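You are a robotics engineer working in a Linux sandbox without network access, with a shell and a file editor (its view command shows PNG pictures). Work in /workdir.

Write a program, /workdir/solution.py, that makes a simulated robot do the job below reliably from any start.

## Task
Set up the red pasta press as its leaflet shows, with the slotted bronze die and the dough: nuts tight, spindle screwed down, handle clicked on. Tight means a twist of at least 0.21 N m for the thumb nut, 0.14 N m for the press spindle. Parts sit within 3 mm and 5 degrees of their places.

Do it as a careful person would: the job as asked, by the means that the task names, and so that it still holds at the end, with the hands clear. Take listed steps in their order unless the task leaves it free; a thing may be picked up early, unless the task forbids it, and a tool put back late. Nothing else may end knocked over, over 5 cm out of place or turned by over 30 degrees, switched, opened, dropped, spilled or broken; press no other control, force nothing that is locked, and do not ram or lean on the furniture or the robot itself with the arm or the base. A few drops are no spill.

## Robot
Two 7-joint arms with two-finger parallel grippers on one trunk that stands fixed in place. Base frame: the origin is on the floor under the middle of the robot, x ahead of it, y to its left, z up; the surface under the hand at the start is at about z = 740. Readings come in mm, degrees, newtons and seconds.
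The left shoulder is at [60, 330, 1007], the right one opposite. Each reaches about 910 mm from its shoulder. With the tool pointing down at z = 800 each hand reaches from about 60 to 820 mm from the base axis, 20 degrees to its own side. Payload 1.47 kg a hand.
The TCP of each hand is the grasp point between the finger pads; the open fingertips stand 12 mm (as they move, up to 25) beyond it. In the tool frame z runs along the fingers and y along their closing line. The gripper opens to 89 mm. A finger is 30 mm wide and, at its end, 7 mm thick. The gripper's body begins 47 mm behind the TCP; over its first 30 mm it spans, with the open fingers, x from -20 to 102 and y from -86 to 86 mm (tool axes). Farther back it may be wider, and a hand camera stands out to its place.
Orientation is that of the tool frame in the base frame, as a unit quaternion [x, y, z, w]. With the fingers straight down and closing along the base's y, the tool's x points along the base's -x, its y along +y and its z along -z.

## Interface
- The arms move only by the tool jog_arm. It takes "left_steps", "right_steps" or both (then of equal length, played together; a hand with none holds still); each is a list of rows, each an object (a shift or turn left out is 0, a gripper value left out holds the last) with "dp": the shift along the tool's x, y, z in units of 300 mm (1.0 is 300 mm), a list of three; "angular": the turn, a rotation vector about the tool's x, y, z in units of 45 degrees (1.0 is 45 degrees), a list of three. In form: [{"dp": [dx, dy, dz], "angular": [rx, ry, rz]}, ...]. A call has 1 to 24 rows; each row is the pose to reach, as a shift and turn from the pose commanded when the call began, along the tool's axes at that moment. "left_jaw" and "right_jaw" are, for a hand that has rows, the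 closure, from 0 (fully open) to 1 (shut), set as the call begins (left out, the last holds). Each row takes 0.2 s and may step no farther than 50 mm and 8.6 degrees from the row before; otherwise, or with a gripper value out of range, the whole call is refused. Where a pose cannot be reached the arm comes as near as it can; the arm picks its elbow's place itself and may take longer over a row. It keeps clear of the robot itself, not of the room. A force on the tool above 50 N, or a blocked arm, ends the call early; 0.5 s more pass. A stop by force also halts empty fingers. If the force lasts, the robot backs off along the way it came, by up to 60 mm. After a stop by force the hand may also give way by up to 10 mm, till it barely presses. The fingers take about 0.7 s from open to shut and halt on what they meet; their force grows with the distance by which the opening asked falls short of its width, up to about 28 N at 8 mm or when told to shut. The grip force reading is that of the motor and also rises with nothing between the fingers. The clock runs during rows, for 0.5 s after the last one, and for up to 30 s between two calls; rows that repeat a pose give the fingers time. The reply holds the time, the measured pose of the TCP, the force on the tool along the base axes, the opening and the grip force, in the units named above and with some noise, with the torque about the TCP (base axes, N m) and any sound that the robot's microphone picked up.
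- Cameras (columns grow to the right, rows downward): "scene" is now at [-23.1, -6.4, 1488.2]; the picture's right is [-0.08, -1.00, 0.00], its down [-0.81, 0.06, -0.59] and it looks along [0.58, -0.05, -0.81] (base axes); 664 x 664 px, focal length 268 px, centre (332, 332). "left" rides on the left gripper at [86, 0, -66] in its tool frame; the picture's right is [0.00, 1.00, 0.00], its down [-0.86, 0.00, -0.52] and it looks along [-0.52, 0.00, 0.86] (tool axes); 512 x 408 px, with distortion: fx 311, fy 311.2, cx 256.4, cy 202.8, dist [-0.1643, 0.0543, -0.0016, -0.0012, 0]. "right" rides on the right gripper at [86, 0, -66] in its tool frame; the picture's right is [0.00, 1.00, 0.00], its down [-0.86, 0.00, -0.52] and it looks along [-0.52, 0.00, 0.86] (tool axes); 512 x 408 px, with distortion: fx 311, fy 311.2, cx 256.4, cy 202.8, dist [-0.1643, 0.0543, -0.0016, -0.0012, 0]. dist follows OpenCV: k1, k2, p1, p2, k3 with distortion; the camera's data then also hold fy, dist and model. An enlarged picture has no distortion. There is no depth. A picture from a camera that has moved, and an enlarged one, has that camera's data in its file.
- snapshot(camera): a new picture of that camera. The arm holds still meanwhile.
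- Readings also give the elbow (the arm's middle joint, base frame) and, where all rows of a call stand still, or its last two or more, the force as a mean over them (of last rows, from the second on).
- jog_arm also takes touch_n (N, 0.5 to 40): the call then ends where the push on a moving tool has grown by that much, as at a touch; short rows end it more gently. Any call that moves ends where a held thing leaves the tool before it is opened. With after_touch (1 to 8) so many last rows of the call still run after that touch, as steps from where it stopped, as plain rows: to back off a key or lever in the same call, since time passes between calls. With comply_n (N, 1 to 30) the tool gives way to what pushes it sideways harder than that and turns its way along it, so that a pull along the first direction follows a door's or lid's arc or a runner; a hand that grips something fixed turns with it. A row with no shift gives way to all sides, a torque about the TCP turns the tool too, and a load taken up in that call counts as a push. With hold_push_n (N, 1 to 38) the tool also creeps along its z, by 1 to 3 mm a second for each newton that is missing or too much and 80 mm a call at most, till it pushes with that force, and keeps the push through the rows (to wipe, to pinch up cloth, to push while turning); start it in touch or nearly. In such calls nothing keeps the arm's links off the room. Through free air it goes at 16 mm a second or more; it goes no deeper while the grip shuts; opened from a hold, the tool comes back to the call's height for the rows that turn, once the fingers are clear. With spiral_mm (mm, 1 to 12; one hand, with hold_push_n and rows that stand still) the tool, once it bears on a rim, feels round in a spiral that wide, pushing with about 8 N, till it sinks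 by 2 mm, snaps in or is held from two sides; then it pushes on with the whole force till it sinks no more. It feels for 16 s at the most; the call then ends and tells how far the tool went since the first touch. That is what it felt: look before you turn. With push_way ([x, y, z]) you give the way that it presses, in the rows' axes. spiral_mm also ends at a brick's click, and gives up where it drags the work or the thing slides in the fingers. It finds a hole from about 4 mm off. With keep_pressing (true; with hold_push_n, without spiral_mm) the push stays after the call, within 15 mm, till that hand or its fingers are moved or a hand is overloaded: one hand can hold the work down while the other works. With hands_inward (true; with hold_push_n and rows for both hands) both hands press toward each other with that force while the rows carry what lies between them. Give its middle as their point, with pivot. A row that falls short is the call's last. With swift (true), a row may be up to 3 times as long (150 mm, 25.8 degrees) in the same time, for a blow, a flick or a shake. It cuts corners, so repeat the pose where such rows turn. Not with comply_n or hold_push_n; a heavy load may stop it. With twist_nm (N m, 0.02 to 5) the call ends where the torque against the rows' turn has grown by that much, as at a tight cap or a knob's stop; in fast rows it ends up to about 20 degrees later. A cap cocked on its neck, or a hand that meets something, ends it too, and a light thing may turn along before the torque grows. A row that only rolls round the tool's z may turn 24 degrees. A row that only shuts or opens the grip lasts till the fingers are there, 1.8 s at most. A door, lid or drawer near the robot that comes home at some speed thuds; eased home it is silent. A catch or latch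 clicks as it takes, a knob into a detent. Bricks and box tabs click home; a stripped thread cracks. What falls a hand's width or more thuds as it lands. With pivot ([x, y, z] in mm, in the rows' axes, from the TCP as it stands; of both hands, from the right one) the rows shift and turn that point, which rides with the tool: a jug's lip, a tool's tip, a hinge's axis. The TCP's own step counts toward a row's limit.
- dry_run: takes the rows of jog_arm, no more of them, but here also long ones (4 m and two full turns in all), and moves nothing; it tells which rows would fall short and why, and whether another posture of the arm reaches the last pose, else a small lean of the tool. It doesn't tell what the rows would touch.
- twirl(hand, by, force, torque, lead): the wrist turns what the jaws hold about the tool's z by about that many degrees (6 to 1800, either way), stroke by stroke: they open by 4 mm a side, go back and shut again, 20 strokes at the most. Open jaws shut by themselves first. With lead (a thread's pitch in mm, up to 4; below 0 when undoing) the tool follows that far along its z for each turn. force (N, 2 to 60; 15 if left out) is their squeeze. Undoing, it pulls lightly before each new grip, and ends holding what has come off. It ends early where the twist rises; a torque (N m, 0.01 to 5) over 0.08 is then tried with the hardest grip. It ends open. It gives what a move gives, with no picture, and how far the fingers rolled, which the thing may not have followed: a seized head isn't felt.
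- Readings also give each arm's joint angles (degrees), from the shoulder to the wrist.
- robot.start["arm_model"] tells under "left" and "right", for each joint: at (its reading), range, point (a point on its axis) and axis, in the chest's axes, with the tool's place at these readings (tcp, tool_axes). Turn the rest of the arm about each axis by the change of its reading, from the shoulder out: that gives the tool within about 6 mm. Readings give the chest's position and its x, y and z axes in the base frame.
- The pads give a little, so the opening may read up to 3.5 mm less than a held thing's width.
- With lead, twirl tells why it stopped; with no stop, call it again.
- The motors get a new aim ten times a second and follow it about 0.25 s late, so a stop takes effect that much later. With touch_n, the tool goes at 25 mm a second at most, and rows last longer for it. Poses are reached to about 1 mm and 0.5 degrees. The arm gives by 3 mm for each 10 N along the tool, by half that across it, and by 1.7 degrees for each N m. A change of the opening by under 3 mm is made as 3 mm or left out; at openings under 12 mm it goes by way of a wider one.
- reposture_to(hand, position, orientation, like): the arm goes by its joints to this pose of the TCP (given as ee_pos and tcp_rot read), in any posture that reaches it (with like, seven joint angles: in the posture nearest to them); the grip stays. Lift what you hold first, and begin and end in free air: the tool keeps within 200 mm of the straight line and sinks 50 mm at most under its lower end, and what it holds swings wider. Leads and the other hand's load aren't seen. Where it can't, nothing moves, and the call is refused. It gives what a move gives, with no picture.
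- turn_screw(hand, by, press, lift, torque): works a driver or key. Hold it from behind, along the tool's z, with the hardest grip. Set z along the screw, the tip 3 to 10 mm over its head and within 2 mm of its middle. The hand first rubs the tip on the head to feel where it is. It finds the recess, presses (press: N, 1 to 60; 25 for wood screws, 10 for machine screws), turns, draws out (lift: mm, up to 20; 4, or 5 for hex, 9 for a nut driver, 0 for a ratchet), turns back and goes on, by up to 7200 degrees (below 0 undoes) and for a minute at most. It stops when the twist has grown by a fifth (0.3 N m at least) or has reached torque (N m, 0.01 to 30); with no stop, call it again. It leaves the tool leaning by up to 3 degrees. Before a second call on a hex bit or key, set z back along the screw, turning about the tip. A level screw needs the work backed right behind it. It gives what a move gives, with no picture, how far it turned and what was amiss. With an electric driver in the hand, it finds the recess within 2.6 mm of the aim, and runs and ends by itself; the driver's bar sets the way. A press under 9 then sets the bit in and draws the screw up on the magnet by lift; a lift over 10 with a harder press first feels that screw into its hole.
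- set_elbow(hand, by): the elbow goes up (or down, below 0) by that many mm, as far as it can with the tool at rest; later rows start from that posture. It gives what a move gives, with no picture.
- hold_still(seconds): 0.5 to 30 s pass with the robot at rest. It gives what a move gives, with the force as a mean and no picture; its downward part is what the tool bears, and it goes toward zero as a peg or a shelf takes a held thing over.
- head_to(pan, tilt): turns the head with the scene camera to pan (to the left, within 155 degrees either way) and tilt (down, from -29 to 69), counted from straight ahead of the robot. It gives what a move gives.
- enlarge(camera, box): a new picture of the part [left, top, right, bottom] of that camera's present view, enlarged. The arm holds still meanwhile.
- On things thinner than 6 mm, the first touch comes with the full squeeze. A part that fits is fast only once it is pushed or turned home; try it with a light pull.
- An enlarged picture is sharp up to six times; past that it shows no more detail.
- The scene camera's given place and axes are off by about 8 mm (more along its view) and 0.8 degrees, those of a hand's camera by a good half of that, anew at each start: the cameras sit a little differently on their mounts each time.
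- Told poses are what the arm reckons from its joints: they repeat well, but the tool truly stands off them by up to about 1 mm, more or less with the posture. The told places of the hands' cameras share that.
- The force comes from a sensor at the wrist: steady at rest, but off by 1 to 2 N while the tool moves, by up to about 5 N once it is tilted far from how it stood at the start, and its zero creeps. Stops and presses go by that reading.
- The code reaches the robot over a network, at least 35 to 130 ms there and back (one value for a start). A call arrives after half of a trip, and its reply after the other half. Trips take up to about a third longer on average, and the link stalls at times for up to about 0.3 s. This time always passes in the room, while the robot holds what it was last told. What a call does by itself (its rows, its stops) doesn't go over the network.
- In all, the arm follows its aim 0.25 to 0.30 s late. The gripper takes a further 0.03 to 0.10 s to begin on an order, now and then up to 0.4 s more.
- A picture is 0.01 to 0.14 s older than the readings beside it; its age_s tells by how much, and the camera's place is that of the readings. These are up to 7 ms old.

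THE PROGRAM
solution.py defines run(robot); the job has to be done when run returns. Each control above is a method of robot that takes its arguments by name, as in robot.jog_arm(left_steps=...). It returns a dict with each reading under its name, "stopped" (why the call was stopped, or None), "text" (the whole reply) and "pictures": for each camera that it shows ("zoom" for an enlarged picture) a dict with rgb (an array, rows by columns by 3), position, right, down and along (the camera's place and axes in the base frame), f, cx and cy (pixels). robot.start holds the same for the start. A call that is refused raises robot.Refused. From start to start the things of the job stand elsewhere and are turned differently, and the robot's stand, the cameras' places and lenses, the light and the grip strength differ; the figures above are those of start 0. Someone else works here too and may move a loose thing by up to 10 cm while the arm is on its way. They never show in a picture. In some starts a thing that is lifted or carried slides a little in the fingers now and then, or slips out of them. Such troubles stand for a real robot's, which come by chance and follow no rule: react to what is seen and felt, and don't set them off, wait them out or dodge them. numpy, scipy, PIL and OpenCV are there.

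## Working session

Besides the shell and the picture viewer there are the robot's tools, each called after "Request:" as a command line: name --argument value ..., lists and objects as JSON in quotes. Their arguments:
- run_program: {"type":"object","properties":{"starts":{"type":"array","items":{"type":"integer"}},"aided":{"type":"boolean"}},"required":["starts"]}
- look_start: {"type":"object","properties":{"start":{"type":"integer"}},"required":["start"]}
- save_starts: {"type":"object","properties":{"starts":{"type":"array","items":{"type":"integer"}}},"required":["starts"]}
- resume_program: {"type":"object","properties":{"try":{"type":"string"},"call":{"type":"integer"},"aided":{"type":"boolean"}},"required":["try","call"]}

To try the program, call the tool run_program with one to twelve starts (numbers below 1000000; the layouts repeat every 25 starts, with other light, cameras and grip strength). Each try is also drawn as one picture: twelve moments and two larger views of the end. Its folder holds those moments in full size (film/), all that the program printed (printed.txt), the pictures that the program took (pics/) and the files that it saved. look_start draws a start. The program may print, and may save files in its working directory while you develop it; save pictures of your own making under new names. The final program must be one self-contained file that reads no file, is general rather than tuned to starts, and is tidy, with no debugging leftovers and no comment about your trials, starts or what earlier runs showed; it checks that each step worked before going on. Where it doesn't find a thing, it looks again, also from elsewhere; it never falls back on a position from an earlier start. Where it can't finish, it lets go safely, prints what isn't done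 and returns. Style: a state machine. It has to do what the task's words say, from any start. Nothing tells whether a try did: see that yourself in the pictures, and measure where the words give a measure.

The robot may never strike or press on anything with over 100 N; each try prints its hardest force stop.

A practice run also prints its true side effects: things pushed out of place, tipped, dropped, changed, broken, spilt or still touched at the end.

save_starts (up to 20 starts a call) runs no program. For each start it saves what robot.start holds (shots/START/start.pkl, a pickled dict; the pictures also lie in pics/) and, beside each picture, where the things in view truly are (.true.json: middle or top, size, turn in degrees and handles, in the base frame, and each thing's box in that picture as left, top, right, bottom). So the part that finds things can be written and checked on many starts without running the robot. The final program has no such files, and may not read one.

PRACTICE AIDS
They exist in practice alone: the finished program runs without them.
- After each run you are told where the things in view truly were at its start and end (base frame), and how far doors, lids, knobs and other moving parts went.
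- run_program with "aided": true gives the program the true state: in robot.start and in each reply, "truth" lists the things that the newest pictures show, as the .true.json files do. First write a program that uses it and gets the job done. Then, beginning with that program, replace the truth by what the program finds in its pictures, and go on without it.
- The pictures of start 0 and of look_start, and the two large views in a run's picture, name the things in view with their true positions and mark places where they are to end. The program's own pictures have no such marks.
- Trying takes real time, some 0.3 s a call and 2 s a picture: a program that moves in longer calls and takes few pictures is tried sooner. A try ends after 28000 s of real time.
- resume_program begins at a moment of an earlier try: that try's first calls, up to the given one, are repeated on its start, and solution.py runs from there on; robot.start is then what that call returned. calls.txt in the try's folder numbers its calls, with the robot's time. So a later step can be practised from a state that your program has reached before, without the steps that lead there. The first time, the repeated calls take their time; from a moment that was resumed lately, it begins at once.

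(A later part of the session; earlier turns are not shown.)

```bash
cd /workdir/dev; ls; wc -l src/*.py; cat src/60_job.py
```

```text
build.py
cal.pkl
cal19.pkl
cal19b.pkl
data.py
dv.py
ed.py
exp.py
exp_drop.py
exp_slip.py
hooks.py
kin.py
last.sh
lg.sh
lib0.py
mont.py
rec.py
src
stock0.pkl
stock1.pkl
stock10.pkl
stock11.pkl
stock12.pkl
stock2.pkl
stock3.pkl
stock4.pkl
stock5.pkl
stock6.pkl
stock7.pkl
stock8.pkl
stock9.pkl
survey0.py
t1.py
t10.py
t11.py
t12.py
t13.py
t14.py
t15.py
t16.py
t17.py
t18.py
t19.py
t2.py
t20.py
t21.py
t22.py
t23.py
t24.py
t25.py
t26.py
t27.py
t28.py
t29.py
t3.py
t30.py
t31.py
t32.py
t33.py
t34.py
t4.py
t40.py
t41.py
t42.py
t43.py
t44.py
t45.py
t46.py
t47.py
t48.py
t5.py
t50.py
t51.py
t52.py
t53.py
t54.py
t55.py
t56.py
t57.py
t6.py
t7.py
t8.py
t9.py
vis0.py
  211 src/00_head.py
  181 src/10_shapes.py
  258 src/20_vision.py
  120 src/30_search.py
  172 src/40_arm.py
  122 src/45_table.py
  184 src/50_plan.py
  604 src/60_job.py
 1852 total
# ---------------------------------------------------------------- the job

# A part is centred on its guide, x aside. Heights of its foot over the table: where it meets
# the press (entry), below which it is safely in (inside), where the hand leaves it (set), and
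# where it sits in the end (home). A thread has a lead, and the twist at which it is tight.
Step = collections.namedtuple('Step', 'name guide x entry inside set home spots lead twist', defaults=(0, 0))
# Grips of another width than a part's first only serve to get it out of a tight place or the right way up.
BARREL_SPOTS = [(raised(50), 49, (14, 6), 0), (raised(8), 58, (8,), 4)]
PISTON_SPOTS = [(raised(22), 20, (4, 2, 0, -2), 0), (raised(5), 41, (3, 1), 3)]
NUT_SPOTS = [(raised(8), 28, (5.5, 3.5, 1.5, -0.5), 0), (raised(6), 28, (2.5, 1), 4),
             (pose((0, 0, 7.5), (90, 0, 0)), 15, (5, 1), 5)]
BRIDGE_SPOTS = (
    [(pose((x, 0, 7)), 28, (5, 3, 1, -1), (x / 22) ** 2) for x in (0, -20, 20, -40, 40, -58, 58)]
    + [(pose((x, 0, 7), (90, 0, 0)), 14, (-4,), 3 + abs(x) / 20) for x in (0, -30, 30)])
SPINDLE_SPOTS = (
    [(raised(57), 28, (10, 7, 5, 3, 1.5), 0), (raised(28), 12, (5, 3), 3)]
    + [(pose((x, 0, z), (side, 0, 0)), width, depths, 3 + abs(x) / 8) for x in (0, -8, 8) for side in (90, -90)
       for z, width, depths in ((38, 76, (4, 1, -1.5)), (57, 14, (-7,)))]
    + [(pose((0, 0, 57), (skew, 0, 0)), 32, (7, 3), 4 + abs(skew) / 10) for skew in (15, -15, 28, -28)])
HANDLE_SPOTS = (
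    [(raised(12), 26, (8, 5, 2), 0), (pose((0, 0, 3), (0, 0, 90)), 26, (2.5, 1), 4)]
    + [(pose((x, 0, 20), (roll, 0, 0)), 18, (4, 2), 4) for x in (-32, 32) for roll in (0, 55, 68, 110, 135)])
STEPS = [
    Step('die', 'press', 0, 79, 76.5, 74, 74, [(raised(12), 50, (5, 3, 1), 0)]),
    Step('barrel', 'die', 0, 92, 85, 82, 82, BARREL_SPOTS),
    Step('dough', 'barrel', 0, 157, 147, 128, 92, [(raised(40), 39, (8, 4, 0), 0)]),
    Step('piston', 'barrel', 0, 157, 144, 142, 142, PISTON_SPOTS),
    Step('bridge', 'press', 0, 201, 178, 175, 175, BRIDGE_SPOTS),
    Step('first nut', 'press', POST, 201, 200, 197, 189, NUT_SPOTS, 1.25, 0.21),
    Step('second nut', 'press', -POST, 201, 200, 197, 189, NUT_SPOTS, 1.25, 0.21),
    Step('spindle', 'bridge', 0, 189, 189, 186, 170.5, SPINDLE_SPOTS, 4.0, 0.14),
    Step('handle', 'spindle', 0, 246, 241, 237, 235, HANDLE_SPOTS),
]
DOUGH_SQUEEZE = 33.5
# Camera places, yaws and leans of the left hand's survey and wider search; the right hand mirrors them.
SURVEY = [((400, 80, 1160), 10, 0), ((540, 30, 1160), 90, -10), ((450, 190, 1140), 170, -31),
          ((690, 190, 1145), 170, -31), ((690, 10, 1145), 150, -31), ((500, 0, 1140), 170, -25),
          ((600, 300, 1130), 270, 0)]
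SEARCH = [((x, y, 1140), 170, lean) for y in (200, 440, 660) for x, lean in ((470, 0), (500, -31), (700, -31))]
# Where to aim next when a part lands on a rim: along and across the camera's line of sight.
AIMS = [(0, 0), (1.2, 0), (-1.2, 0), (0, 1.2), (0, -1.2), (2.4, 0), (-2.4, 0),
        (1.5, 1.5), (-1.5, -1.5), (1.5, -1.5), (-1.5, 1.5)]
# How far a part may be off in the fingers: along the tool's axes, and about its x and y.
AS_GRIPPED = (2, 1.5, 0, 0.3, 1)
SLID = (2, 1.5, 2, 0.3, 3)
SEEN = 0.08
MOST_TROUBLES, MOST_FETCHES = 8, 14


@functools.lru_cache(maxsize=None)
def grips_for(name):
    return grips(SHAPES[name], next(step.spots for step in STEPS if step.name == name))


def best_of(hits):
    """The best of these (score, pose) pairs."""
    return max(hits, key=lambda hit: hit[0])


class Job:
    """The state machine. Each state is a method that returns the next state."""

    def __init__(self, robot):
        self.faults = (Trouble, robot.Refused)
        self.arms = [Arm(robot, 'left'), Arm(robot, 'right')]
        self.table = Table()
        self.done, self.fastened = 0, False
        self.name, self.arm = STEPS[0].name, self.arms[0]
        self.grip = self.transfer = self.then = None
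        self.troubles = self.fetches = self.surveys = 0

    def run(self):
        state = self.survey
        while state:
            log(max(a.reply['t'] for a in self.arms), state.__name__, self.name)  # dev
            try:
                state = state()
            except self.faults as trouble:
                print(f'{self.name}: {trouble}')
                self.troubles += 1
                state = self.recover if self.troubles < MOST_TROUBLES else self.give_up

    @property
    def step(self):
        return STEPS[self.done]

    @property
    def shape(self):
        return SHAPES[self.name]

    @property
    def is_loose(self):
        """Whether the part still has to be screwed tight or clicked on."""
        return not self.fastened and (self.step.lead or self.shape is HANDLE)

    def choices(self, name):
        """The grips for a part. After repeated troubles, others than the plainest get their turn."""
        dice = np.random.default_rng(self.fetches)
        return [grip._replace(cost=grip.cost + 2 * max(0, self.troubles - 1) * dice.random())
                for grip in grips_for(name)]

    def firm_choices(self):
        """The grips that are fit for setting the present part in."""
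        return [grip for grip in self.choices(self.step.name) if grip.width == self.step.spots[0][1]]

    def goal(self, step, height, guide=None):
        """The pose of a part in the press, with its foot at this height."""
        things = self.table.things
        guide = things[step.guide] if guide is None else guide
        yaw = heading((guide if step.guide == 'press' else things['press'])[:, 0])
        return pose((*guide[:2, 3], TABLE + height), (0, 0, yaw)) @ pose((step.x, 0, 0))

    def press_station(self):
        step = self.step
        return Station(self.table, step.name, self.shape.alike(self.goal(step, step.set)),
                       step.entry + 12 - step.set, turn=90 if step.lead else 0)

    def sits(self, part, highest):
        """Whether this pose of the present part is upright in its place, its foot no higher than that."""
        step = self.step
        offsets = [(inv(self.goal(step, 0)) @ T) for T in self.shape.alike(part)]
        offset = max(offsets, key=lambda T: T[0, 0])
        return (norm(moved(offset, self.shape.middle)[:2]) < 4 and step.home - 2.5 < offset[2, 3] < highest + 2.5
                and tilt_of(offset) < (5 if self.shape in (DIE, BRIDGE) else 12)
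                and (not self.shape.folds or abs(heading(offset[:, 0])) < 4.5))

    def held_pose(self):
        return self.arm.tcp @ inv(self.grip.tool)

    def travel(self, arm, goal, opening=None):
        """Takes a hand, with what it holds, to a goal clear of everything. The fingers open only there."""
        laden = self.grip is not None and arm is self.arm
        widen = opening is not None and opening > arm.width + 1
        points = hand_points(round(arm.width if opening is None or widen else opening))
        if laden:
            points = np.vstack([points, moved(inv(self.grip.tool), self.shape.hull)])
        rows = plan_route(arm, arm.within_reach(goal), points, self.table.obstacles(*[self.name] * laden), laden)
        if laden: log('   carry', len(rows), max(T[2, 3] for T in rows) - goal[2, 3])  # dev
        arm.play(rows[1:], None if widen else opening)
        if widen:
            arm.set_jaws(opening)

    def park(self, arm):
        goal = tool_pose((400, 540 * arm.sign, 1130, 0, 0, 180))
        if gap(arm.tcp, goal)[0] > 20:
            self.travel(arm, goal)
        if arm.is_twisted():
            log('   untwist', arm.side, arm.joints)  # dev
            arm.untwist()

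    def use(self, arm):
        """Makes this the working arm, with the other one out of the way."""
        self.park(self.arms[arm is self.arms[0]])
        self.arm = arm
        if arm.is_twisted():
            self.park(arm)

    def photograph(self, arm, stands):
        """Views from these stands, a little shifted each time."""
        views, shift = [], 25 * np.array([np.sin(self.surveys * 2.4), np.sin(self.surveys * 1.3), self.done > 6])
        self.use(arm)
        for place, yaw, pitch in stands:
            T = spun(yaw * arm.sign) @ pose(turn=(0, -pitch, 0)) @ DOWN
            self.travel(arm, pose(np.multiply(place, (1, arm.sign, 1)) + shift - moved(T, CAMERA)) @ T, OPEN)
            views.append(arm.look())
        return views

    def close_views(self, *things):
        """A wide and an enlarged view of these (shape, pose) pairs from where the hand is."""
        wide = self.arm.look()
        return [wide, self.arm.look_closer(wide, np.vstack([moved(T, shape.hull) for shape, T in things]))]

    def grasp(self, hold, grip):
        """Comes down over the part from BACK above it and shuts the fingers. Gives the grip that it got."""
        arm, tool = self.arm, hold.part @ grip.tool
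        arm.straight(arm.within_reach(tool @ raised(-BACK + 8)), 8.0)
        free = arm.force, arm.torque
        if arm.straight(tool, 4.0, touch_n=4):
            if gap(arm.tcp, tool)[0] > 3.5:
                x, y, z = arm.contact(*free)
                log('   bump', x, y, z, gap(arm.tcp, tool)[0], arm.force - free[0], arm.torque - free[1], arm.tcp[:3, 3])  # dev
                self.table.bumps.append(rod(25, (TABLE - 10, z), at=(x, y)))
                self.let_go(hold.opening)
                raise Trouble('the fingers met something on the way in')
            arm.straight(raised(1.5) @ arm.tcp)
        grip = grip._replace(tool=inv(hold.part) @ arm.tcp)
        arm.set_jaws(DOUGH_SQUEEZE if self.shape is DOUGH else 0)
        log('   grasp', gap(arm.tcp, tool)[0], 'w', arm.width, arm.reply[arm.side + '_finger_force'], arm.force)  # dev
        if not self.holds(grip):
            self.let_go(hold.opening)
            raise Trouble('the fingers did not shut on it')
        return grip

    def holds(self, grip):
        return (self.arm.grips_something or self.shape is DOUGH) and -7 < self.arm.width - grip.width < 3

    def let_go(self, opening):
        """Opens the fingers and draws them back; the part stays where it is."""
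        self.grip = None
        self.arm.set_jaws(opening)
        self.arm.straight(self.arm.within_reach(self.arm.tcp @ raised(-BACK)), 8.0)

    def measure_grip(self, views):
        """Finds how the part sits in the fingers, where it may have slid. Tells whether it was made out."""
        shape, tool, others = self.shape, self.arm.tcp, self.table.solids(self.name)
        believed, rolls = self.held_pose(), (0, -5, 5) if shape is HANDLE else (0,)

        def tried(T, doubt, reach):
            T = fit(views, shape, T, (*doubt, 0.3 + max(rolls) / 2), others, tool, reach)
            return edge_score(views[1:], shape, T, others), T

        there = self.holds(self.grip)
        if shape is DOUGH and not self.arm.grips_something:  # It yields, so the fingers may not feel it.
            there = match(views[1:], shape, tried(believed, (3, 3, 3, 1, 4), 5.0)[1]) > LIKELY
        if not there:
            self.grip = None
            raise Trouble('it has slipped out of the fingers')
        if shape is DOUGH:  # Squeezed, it no longer has its exact shape.
            return True
        first, part = best_of(tried(believed @ spun(roll), AS_GRIPPED, 2.5) for roll in rolls)
        score = first
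        for tilt, slide, roll in itertools.product((0, -10, 10, -22, 22), (0, 6, 12), rolls):
            start = raised(-slide) @ about(moved(tool, (0, 0, 15)), tool[:3, 1] * tilt) @ believed @ spun(roll)
            other_score, other = tried(start, SLID, 4.0)
            if other_score > max(score, 1.25 * first) + abs(tilt) / 1000:
                score, part = other_score, other
        log('   in hand', first, score, (moved(part, shape.middle) - moved(believed, shape.middle)) @ tool[:3, :3], turn_of(part @ inv(believed)) @ tool[:3, :3], 'w', self.arm.width, self.arm.force)  # dev
        if score > SEEN:
            self.grip = self.grip._replace(tool=inv(part) @ tool)
        return score > SEEN

    def lower(self, tool):
        """Lowers the part to this tool pose, against some friction once it has entered. Tells whether it is in."""
        step, arm = self.step, self.arm
        free, near = arm.force, raised(step.entry + 3 - step.set) @ tool
        beyond = 0 if self.shape in (DOUGH, PISTON) else 8 if step.lead else 3

        def foot():
            return self.held_pose()[2, 3] - TABLE

        def load():
            return (arm.force - free)[2]

        arm.settle_on(raised(9) @ near)
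        if not arm.straight(near, 3.0, touch_n=3):
            arm.settle_on(near)
            arm.straight(raised(-beyond) @ tool, 2.0, touch_n=3)
        log('   touch', foot() - step.set, arm.force - free)  # dev
        for _ in range(0 if self.shape is DOUGH or foot() > step.entry - 1.2 else 16):
            if foot() < step.set + 0.8 or load() > (4 if step.lead else 14):
                break
            arm.straight(raised(-min(foot() - step.set + 0.5, 2.5)) @ arm.aim)
            log('   press', foot() - step.set, arm.force - free)  # dev
        if not step.lead:
            return foot() < step.inside
        self.stroke(self.held_pose(), self.grip, 90)
        turned_in = foot()
        for _ in range(10):  # A thread that has caught resists a light pull.
            if load() < -7 or foot() > turned_in + 3:
                break
            arm.straight(raised(2.5) @ arm.aim)
            log('   pull', foot() - step.set, arm.force - free)  # dev
        return load() < -7

    def accept(self, part):
        """Takes the present step as done, with its part at this pose, and gives the next state."""
        self.table.things[self.step.name] = part
        self.done, self.fastened = self.done + 1, False
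        self.troubles = self.fetches = 0
        for memory in [self.table.bumps] + [arm.balks for arm in self.arms]:
            memory.clear()
        return self.choose if self.done < len(STEPS) else self.finish

    def way_aside(self, name, limit=60.0):
        """The easiest way to bring a part to a roomier spot, or None."""
        if norm(self.table.free_spot(name)[:2] - self.table.things[name][:2, 3]) < 50:
< truncated lines 371-407 >
...3, 3], part[:3, 2])  # dev
        if score > LIKELY:
            table.things[step.name] = part
            keep.append(step.name)
        table.take_stock(views, keep)
        if score <= LIKELY or not self.sits(part, step.set):
            return self.make_room
        self.fastened = self.fastened and self.sits(part, step.home)
        return self.fasten if self.is_loose else self.accept(part)

    def search(self):
        """Looks for the missing part farther out, on either side."""
        for arm in self.arms[::-1]:
            low, high = sorted((0, 760 * arm.sign))
            self.table.find(self.name, Atlas(self.photograph(arm, SEARCH), self.table.solids(), (160, low), (860, high)))
            if self.name in self.table.things:
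                return self.choose
        raise Trouble('it is not to be seen')

    def make_room(self):
        """Lays a part aside early if it will be hard to get at in its turn, or else what hems it in."""
        table = future = self.table
        loose = [step for step in STEPS[self.done:] if step.name in table.things]
        names = [step.name for step in loose]
        for step in loose:
            later = plan_transfer(self.arms, grips_for(step.name), [source(future, step.name)])
            if not later or later.cost > 8:
                near = {name: gap(table.things[name], table.things[step.name])[0] for name in names}
                for name in [step.name] if later else sorted((n for n in names if near[n] < 130), key=near.get):
                    aside = self.way_aside(name, later.cost - 3 if later else 60.0)
                    if aside:
                        return self.start(name, aside, self.put_down)
            future = future.with_things(**{step.name: self.goal(step, step.home, table.things['press'])})
        return self.choose

    def choose(self):
        """Plans how to bring the next part to the press, by way of a free spot if that is easier.

        A part that has fallen over may first have to be turned up in stages, or be brought into the open.
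        """
        self.name = name = self.step.name
        table, shape = self.table, self.shape
        if name not in table.things:
            return self.search
        choices, here = self.choices(name), source(table, name)
        # Where it can go from a station: the end, the grips for it, the cost of what is then left, the next state.
        ends = [(self.press_station(), self.firm_choices(), 0, self.seat)]
        ends += [(stop, choices, 8 + tilt / 10 + drop, self.put_down)
                 for tilt in sorted(shape.rests + shape.teeters) if tilt < here.tilt - 30
                 for drop in (0, 6) for stop in stopovers(table, name, [tilt], drop)]

        def way_on(station, limit):
            way = None
            for end, grips_there, left, then in ends:
                if then == self.seat or end.tilt < station.tilt - 30:
                    transfer = plan_transfer(self.arms, grips_there, [station, end], limit - left)
                    if transfer:
                        way, limit = (transfer, then), transfer.cost + left
            return way, limit

        best, limit = way_on(here, 63.0)
        limit -= 3
        for stop in stopovers(table, name, [tilt for tilt in shape.rests if tilt < here.tilt + 35]):
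            onward, cost = way_on(stop, limit)
            first = onward and plan_transfer(self.arms, choices, [here, stop], limit - cost)
            if first:
                best, limit = (first, self.put_down), first.cost + cost
        if not best:
            raise Trouble('no hand can get at it')
        return self.start(name, *best)

    def fetch(self):
        """Goes over the part, makes sure that it is still there, grips and lifts it."""
        name, shape, (_, arm, grip, pick, _) = self.name, self.shape, self.transfer
        self.fetches, self.fastened = self.fetches + 1, False
        if self.fetches > MOST_FETCHES:
            return self.give_up
        self.use(arm)
        self.travel(arm, pick.part @ grip.tool @ raised(-BACK), pick.opening)
        views, others = self.close_views((shape, pick.part)), self.table.solids(name)
        part = fit(views, shape, pick.part, RESTING, others, reach=6.0)
        score = edge_score(views[1:], shape, part, others)
        log('   look', score, part[:3, 3] - pick.part[:3, 3], turn_of(part @ inv(pick.part)))  # dev
        for rival in shape.rivals(pick.part):
            rival = fit(views, shape, rival, RESTING, others, reach=6.0)
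            log('   rival', edge_score(views[1:], shape, rival, others), tilt_of(rival))  # dev
            if edge_score(views[1:], shape, rival, others) > 1.3 * max(score, 1.5 * SEEN):
                self.table.things[name] = rival
                return self.make_room
        if score < SEEN:
            raise Trouble('it is not where it was')
        self.table.things[name] = part
        self.grip = self.grasp(pick._replace(part=part), grip)
        arm.straight(raised(20) @ arm.tcp, 6.0)
        return self.then

    def put_down(self):
        """Lays the part on the free spot, to take it again later, with another grip or hand."""
        arm, place = self.arm, self.transfer.place
        self.travel(arm, raised(25) @ place.part @ self.grip.tool)
        self.measure_grip(self.close_views((self.shape, self.held_pose())))
        tool = place.part @ self.grip.tool
        room = arm.clearance(tool, hand_points(round(place.opening)), self.table.obstacles(self.name))
        if room < 0 or not arm.reaches(tool):
            tool = raised(-25) @ arm.tcp
        arm.settle_on(raised(20) @ tool)
        arm.straight(raised(-6) @ tool, 2.0, touch_n=3)
        self.table.things[self.name] = place.part
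        self.let_go(place.opening)
        steady = moved(place.part, self.shape.hull)[:, 2].min() < TABLE + 1
        return self.make_room if steady and abs(tilt_of(place.part) - self.shape.rests[0]) < 1 else self.survey

    def seat(self):
        """Lines the part up over its place and lowers it until it is in."""
        step, arm, place = self.step, self.arm, self.transfer.place
        above = raised(step.entry + 12 - step.set)
        self.travel(arm, above @ place.part @ self.grip.tool)
        for aim in AIMS:
            believed = self.held_pose()
            views = self.close_views((self.shape, believed), (self.shape, place.part))
            if not self.measure_grip(views):
                raise Trouble('it is not in the fingers as it should be')
            if np.any(np.array(gap(believed, self.held_pose())) > (4, 5)):
                return self.rethink
            others = self.table.solids(step.name, step.guide) + self.shape.at(self.held_pose())
            guide = fit(views, SHAPES[step.guide], self.table.things[step.guide], (1, 1, 0, 0, 0, 0), others)
            across = arm.tcp[:3, 1]
            shift = (self.goal(step, step.set, guide) - place.part)[:3, 3]
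            shift += aim[0] * np.cross(across, UP) + aim[1] * across
            tool = pose(shift) @ place.part @ self.grip.tool
            log('   seat', aim, guide[:2, 3] - self.table.things[step.guide][:2, 3])  # dev
            if self.lower(tool):
                self.table.things[step.name] = pose(shift) @ place.part
                self.let_go(place.opening)
                return self.fasten
            arm.straight(raised(8) @ arm.aim, 4.0)
            arm.straight(above @ tool)
        raise Trouble('it does not go in')

    def rethink(self):
        """The part has shifted in the fingers: plans how to seat it as it is held now."""
        place = self.press_station().best(self.arm, self.grip)
        self.fetches += 1
        if place.part is None or self.fetches > MOST_FETCHES:
            raise Trouble('it has shifted in the fingers')
        self.transfer = self.transfer._replace(place=place)
        return self.seat

    def fasten(self):
        if self.is_loose:
            return self.screw if self.step.lead else self.click
        return self.check

    def screw(self):
        """Turns the part down its thread, stroke by stroke, and tightens it once it is snug."""
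        step, table = self.step, self.table
        first, turned = table.things[step.name][:3, 3], 0.0

        def part_pose():
            return pose((*first[:2], max(TABLE + step.home, first[2] - step.lead * turned / 360)))

        station = Station(table, step.name, self.shape.alike(pose((*first[:2], TABLE + step.home))),
                          step.set - step.home, turn=300)
        way = plan_transfer(self.arms, self.firm_choices(), [station])
        if not way:
            raise Trouble('no hand can turn it')
        _, arm, grip, hold, _ = way
        start, angle = spun(heading(hold.part[:, 0])), stroke_room(arm, hold.part, grip)
        log('   screw', arm.side, hold.cost, float(grip.cost), angle, arm.coords(hold.part @ grip.tool).round())  # dev
        self.use(arm)
        self.travel(arm, part_pose() @ start @ grip.tool @ raised(-BACK), hold.opening)
        free, snug = arm.twist(part_pose()), False
        self.grasp(hold._replace(part=part_pose() @ start), grip)
        while turned < 360 * ((step.set - step.home) / step.lead + 3):
            if snug:
                by, self.fastened = self.tighten(part_pose() @ start, grip, free)
                snug = False
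            else:
                by, snug = self.stroke(part_pose() @ start, grip, angle)
                snug = snug or arm.twist(part_pose()) - free > 0.7 * step.twist
            turned += by
            table.things[step.name] = part_pose()
            if self.fastened:
                self.let_go(hold.opening)
                return self.check
            arm.set_jaws(hold.opening)
            arm.play([part_pose() @ start @ spun(-a) @ grip.tool for a in np.linspace(by, 0, int(by / 7) + 2)])
            arm.settle_on(part_pose() @ start @ grip.tool)
            free = arm.twist(part_pose())
            arm.set_jaws(0)
            if not self.holds(grip):
                raise Trouble('it is gone from its thread')
        raise Trouble('it does not get tight')

    def stroke(self, part, grip, most):
        """One clockwise stroke that begins slowly. Gives the angle turned, and whether the twist ended it."""
        arm, step, before = self.arm, self.step, self.arm.coords(self.arm.tcp)[5]
        angles = np.r_[2, 4, 6, 8, 11, 15, np.arange(20, min(most, stroke_room(arm, part, grip)) + 1, 7)]
        sink = np.minimum(step.lead * angles / 360, part[2, 3] - TABLE - step.home)
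        f0, t0 = arm.force, arm.torque  # dev
        snug = arm.play([raised(-s) @ part @ spun(-a) @ grip.tool for a, s in zip(angles, sink)],
                        twist_nm=step.twist + 0.08)
        log('   stroke', before - arm.coords(arm.tcp)[5], snug, part[2, 3] - TABLE, f0, t0, '->', arm.force, arm.torque, arm.heard)  # dev
        return before - arm.coords(arm.tcp)[5], snug

    def tighten(self, part, grip, free):
        """Turns on in small steps until the twist at rest is ample. Gives the angle, and whether it is tight."""
        angle = twist = 0.0
        seen = []  # dev
        while angle < 40 and twist < self.step.twist + 0.06:
            angle += 1.5 if twist > 0.05 else 3
            self.arm.play([part @ spun(-angle) @ grip.tool])
            twist = max(twist, self.arm.twist(part) - free)
            seen.append(self.arm.twist(part) - free)  # dev
        log('   tighten', angle, free, np.array(seen), self.arm.heard)  # dev
        return angle, twist > self.step.twist

    def click(self):
        """Presses the handle down with the shut fingers until it snaps on."""
        top = self.table.things['handle']
        station = Station(self.table, 'handle', [top @ spun(yaw) for yaw in range(0, 360, 15)], rise=12.0)
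        way = plan_transfer(self.arms, pushes(30), [station])
        if not way:
            raise Trouble('no hand can press on it')
        arm, tool = way.arm, way.pick.part @ way.grip.tool
        self.use(arm)
        self.travel(arm, raised(25) @ tool)
        arm.set_jaws(0)
        arm.settle_on(raised(10) @ tool)
        free, arm.heard = arm.force, ''
        arm.straight(raised(-8) @ tool, 1.5, touch_n=3)
        touch, pushed = arm.tcp, 0.0
        while 'snap' not in arm.heard and (arm.force - free)[2] < 44 and gap(arm.tcp, touch)[0] < 7 and pushed < 70:
            arm.straight(raised(-2) @ arm.aim)
            pushed += 2
            log('   push', arm.tcp[2, 3] - tool[2, 3], arm.force - free, arm.heard)  # dev
        arm.straight(raised(pushed + 10) @ arm.aim, 5.0)
        if 'snap' not in arm.heard:
            raise Trouble('it does not click on')
        self.fastened = True
        return self.check

    def check(self):
        """Looks whether the part sits where it belongs."""
        step, arm, shape = self.step, self.arm, self.shape
        home, others = self.goal(step, step.home), self.table.solids(step.name)
        views = self.close_views((shape, home))
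        if shape is DOUGH:
            score, part = colour_score(views[1:], shape, home, others), home
        else:
            yaws = (0, -4, 4) if shape is HANDLE else (0,)
            tries = [fit(views, shape, home @ spun(yaw), (2, 2, 0, 0, 0, 2), others) for yaw in yaws]
            score, part = best_of((edge_score(views[1:], shape, T, others), T) for T in tries)
        log('   check', score, part[:3, 3] - home[:3, 3], turn_of(part @ inv(home))[2])  # dev
        if score < SEEN or not self.sits(part, step.home):
            raise Trouble('it does not seem to sit right')
        return self.accept(part)

    def recover(self):
        """Lays down what is still in the hand, then starts from a new look at the table."""
        arm = self.arm
        arm.play([arm.tcp])
        if self.grip and self.holds(self.grip):
            self.transfer = self.way_down()
            if self.transfer:
                return self.put_down
            self.travel(arm, tool_pose((*self.table.free_spot(self.name)[:2], TABLE + 170, 0, 0, 180)))
            arm.straight(raised(TABLE - arm.tcp[2, 3]) @ arm.tcp, 5.0, touch_n=3)
        if arm.grips_something or self.shape is DOUGH and arm.width < DOUGH_SQUEEZE + 3:
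            arm.set_jaws(min(arm.width + 12, OPEN))
        self.grip = None
        return self.survey

    def give_up(self):
        """Lays down what is in the hand, takes the hands away and tells what is left to do."""
        try:
            if self.recover() == self.put_down:
                self.put_down()
            for arm in self.arms:
                self.park(arm)
        except self.faults as trouble:
            print(f'The hands stay where they are: {trouble}')
        print('Not done:', ', '.join(step.name for step in STEPS[self.done:]))

    def finish(self):
        for arm in self.arms:
            self.park(arm)
        print('The press is set up.')


def run(robot):
    Job(robot).run()
```

```bash
cd /workdir/dev; cat src/45_table.py; cat build.py; cat exp_slip.py; cat hooks.py
```

```text
# ---------------------------------------------------------------- the table

SHAPES = {'press': PRESS, 'block': BLOCK, 'spare die': SPARE_DIE, 'die': DIE, 'bridge': BRIDGE,
          'piston': PISTON, 'handle': HANDLE, 'first nut': NUT, 'second nut': NUT, 'dough': DOUGH,
          'barrel': BARREL, 'spindle': SPINDLE}
# The heights at which a thing can rest, and how many places are tried on each.
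FLOORS = ((TABLE, 16), (TABLE + 26, 5), (TABLE + 11.5, 3), (TABLE + 74, 3))
RESTING = (3, 3, 0, 0, 0, 3)
LEANING = (3, 3, 3, 6, 6, 4)
LIKELY, SURE = 0.07, 0.15


class Table:
    """What is known about the things on the table."""

    def __init__(self):
        self.things = {}
        self.fixed = [box((100, 1200), (-900, 900), (TABLE - 200, TABLE))]
        self.grid, self.clutter = Atlas([]), None
        self.bumps = []  # Where a hand has met something unseen.

    def solids(self, *without):
        return [s for name, T in self.things.items() if name not in without for s in SHAPES[name].at(T)]

    def obstacles(self, *without):
        return Solids(self.fixed + self.solids(*without))

    def learn(self, cameras, views):
        """From a first survey: the cameras' errors, the press, and the leaflets behind it."""
        for camera in cameras:
            calibrate_by_fingers(camera, [view for view in views if view.camera is camera])
        points = calibrate_by_features(cameras, views)
        top = np.mgrid[330:600:15, -120:220:15, TABLE:TABLE + 1].reshape(3, -1).T
        for camera in cameras:
            camera.cast = np.median(np.vstack([sample(view.tones(), view.project(top))[view.shows(top)]
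                                               for view in views if view.camera is camera]), axis=0)
        self.find('press', Atlas(views))
        if 'press' not in self.things:
            raise Trouble('the press is not to be seen')
        self.fixed[1:] = backdrop(points[(points[:, 0] > self.things['press'][0, 3] + 60)
                                         & (points[:, 2] > TABLE + 30) & (norm(points) < 1800)])

    def refine(self, cameras, views):
        """Corrects the cameras' errors on the things that were found."""
        names = [name for name in self.things if SHAPES[name] is not SPINDLE]
        things = [[SHAPES[name], self.things[name]] for name in names]
        calibrate_by_shapes(cameras, views, things)
        self.things.update({name: T for name, (_, T) in zip(names, things)})

    def with_things(self, **things):
        """The table as it will be once these things have these poses."""
        future = copy.copy(self)
        future.things = {**self.things, **things}
        return future

    def take_stock(self, views, keep):
        """Finds everything anew, except the things to keep."""
        self.things = {name: self.things[name] for name in keep}
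        atlas = Atlas(views, self.solids())
        for name in SHAPES:
            if name not in keep:
                self.find(name, atlas)
        busy = np.maximum(atlas.level(TABLE)['busy'], atlas.level(TABLE + 15)['busy']) > 0.5
        busy &= atlas.distances(TABLE + 10, Solids(self.solids()), 15) >= 15
        self.clutter = distance_transform_edt(~binary_opening(busy, np.ones((7, 7)))) * Atlas.CELL

    def find(self, name, atlas):
        """Looks for a thing in every way that it can rest, on the table and on other things."""
        shape, views, others, obstacles = SHAPES[name], atlas.views, self.solids(), self.obstacles()

        def rated(T, doubt):
            T = fit(views, shape, T, doubt, others)
            overlap = -obstacles.clearance(moved(T, shape.hull))
            return match(views, shape, T, others) * (1 if overlap < 3 else 0.6 if overlap < 13 else 0), T

        hits = [(0.0, None)]
        for tilt, (floor, count) in itertools.product(shape.rests + shape.propped, FLOORS):
            allowed = (atlas.distances(floor - 3, obstacles, 1) < 0) & (atlas.distances(floor + 8, obstacles, 6) >= 6)
            for k, T in enumerate(atlas.candidates(shape, tilt, floor, allowed, count) if allowed.any() else ()):
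                hits = sorted(hits + [rated(T, RESTING)], key=lambda hit: -hit[0])
                if k >= 2 and hits[0][0] > SURE:
                    break
            if hits[0][0] > SURE:
                break
        best, found = hits[0]
        if found is not None:
            tries = [(rated(T, RESTING), 1.15) for T in shape.rivals(found)]
            tries += [(rated(rated(T, LEANING)[1], LEANING), 1.4) for score, T in hits[:3] if score > best / 3]
            for (score, T), margin in tries:
                if score > margin * best:
                    best, found = score, T
            log('  found', name, best, moved(found, shape.middle), found[:3, 2], hits[0][0], np.array([t[0][0] for t in tries]))  # dev
        if best > LIKELY:
            self.things[name] = found

    def from_clutter(self, points):
        """How far the low ones of these points keep from things of unknown shape."""
        cells = np.rint((points[points[:, 2] < TABLE + 40, :2] - self.grid.low) / Atlas.CELL).astype(int)
        return self.clutter[tuple(np.clip(cells, 0, self.grid.size - 1).T)].min(initial=99.0)

    def free_spot(self, name):
        """The roomiest place on the table that both hands reach with ease."""
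        places = self.grid.places()
        room = np.minimum(self.clutter, self.grid.distances(TABLE + 10, Solids(self.solids(name)), 110))
        room = np.minimum(room, 110) - 0.05 * norm(places - (450, 0))
        room[(np.abs(places - (440, 0)) > (90, 150)).any(-1)] = -99
        return np.append(places.reshape(-1, 2)[room.argmax()], TABLE)


def backdrop(points):
    """A slab behind the plane that most of these points lie on, if there is one."""
    if len(points) < 30:
        return []
    trios = points[np.random.default_rng(0).integers(len(points), size=(300, 3))]
    normals = unit(np.cross(trios[:, 1] - trios[:, 0], trios[:, 2] - trios[:, 0]))
    close = np.abs(np.einsum('tni,ti->tn', points - trios[:, :1], normals)) < 4
    inliers = points[close[np.argmax(close.sum(1) * (np.abs(normals[:, 0]) > 0.5))]]
    normal = np.linalg.svd(inliers - inliers.mean(0), full_matrices=False)[2][2]
    face = pose(inliers.mean(0), swing((1, 0, 0), normal * np.sign(normal[0])))
    return [box((0, 200), (-800, 800), (-200, 240)).at(face)]


import glob,sys
s=''.join(open(f).read() for f in sorted(glob.glob('/workdir/dev/src/*.py')))
if 'final' in sys.argv: s=''.join(l for l in s.splitlines(True) if not l.rstrip().endswith('# dev'))
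for a in sys.argv[1:]:
    if a.endswith('.py'): s+='\n\n'+open(a).read()
open('/workdir/solution.py','w').write(s); print(len(s.splitlines()),'lines')
_travel, _play = Job.travel, Arm.play
DROPPED, PLAN = set(), {}
def travel(self, arm, goal, opening=None):
    if not PLAN:
        rng = np.random.default_rng(int(abs(ROBOT.start['left_ee_pos'][0] * 1000)))
        PLAN.update({n: rng.uniform(0.25, 0.95) for n in list(rng.choice(['first nut', 'second nut'], 1)) + list(rng.choice(['piston', 'spindle', 'handle', 'die', 'dough', 'barrel'], 2, replace=False))})
        log('  drops', PLAN)
    if self.grip is not None and arm is self.arm and self.name in PLAN and self.name not in DROPPED and self.then == self.seat:
        DROPPED.add(self.name)
        def play(poses, opening=None, **k):
            del arm.play
            arm.play(poses[:1 + int(PLAN[self.name] * len(poses))]); w = arm.width
            log('  DROP', self.name, self.held_pose()[:3, 3], tilt_of(self.held_pose()))
            arm.set_jaws(w + 10); arm.set_jaws(DOUGH_SQUEEZE if self.shape is DOUGH else 0)
            if self.shape is not DOUGH: raise Trouble('left the tool (hook)')
            arm.play(poses[int(PLAN[self.name] * len(poses)):])
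        arm.play = play
    _travel(self, arm, goal, opening)
Job.travel = travel
import pickle, zlib, traceback
MOST_TROUBLES = 4
REC, _fit = [], fit
def _sol(ss): return [(s.place, s.half, s.colour, s.is_round, s.bore) for s in ss]
def fit(views, shape, T, doubt, others=(), axes=np.eye(4), reach=4.0):
    out = _fit(views, shape, T, doubt, others, axes, reach)
    if len(views) <= 3 and shape in SHAPES.values():
        REC.append(dict(state=traceback.extract_stack()[-2].name.replace('tried', 'measure_grip'), name=[k for k, v in SHAPES.items() if v is shape][0], T=T, out=out,
            doubt=doubt, others=_sol(others), axes=axes, reach=reach, t=ROBOT.t,
            views=[(zlib.crc32(np.ascontiguousarray(v.rgb).tobytes()), np.r_[v.camera.shift, v.camera.turn], v.camera.cast, v.tool, v.width) for v in views]))
    return out
class Spy:
    def __init__(self, robot): self.robot, self.start, self.Refused, self.n, self.t = robot, robot.start, robot.Refused, 0, 0
    def __getattr__(self, name):
        def call(**k):
            self.n += 1; r = getattr(self.robot, name)(**k); self.t = r.get('t', self.t); return r
        return call
_out = open('log.txt', 'w')
def log(*a):
    _out.write(' '.join(str(np.round(np.asarray(x, float), 2).tolist() if isinstance(x, (np.ndarray, float, np.floating)) else x) for x in a) + ('' if str(a[0]).startswith(' ') else f'  [call {ROBOT.n}]') + '\n'); _out.flush()
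_print = print
def print(*a): log('  !!', *a); _print('%.0f' % ROBOT.t, *a)
def run(robot):
    global ROBOT
    ROBOT = Spy(robot); ROBOT.start.setdefault('chest position', (0.1, -0.1, 1007.2))
    try: Job(ROBOT).run()
    except Exception: log('  !! CRASH', traceback.format_exc()); _print('CRASH (see log.txt)')
    finally: pickle.dump(REC, open('rec.pkl', 'wb'))
```

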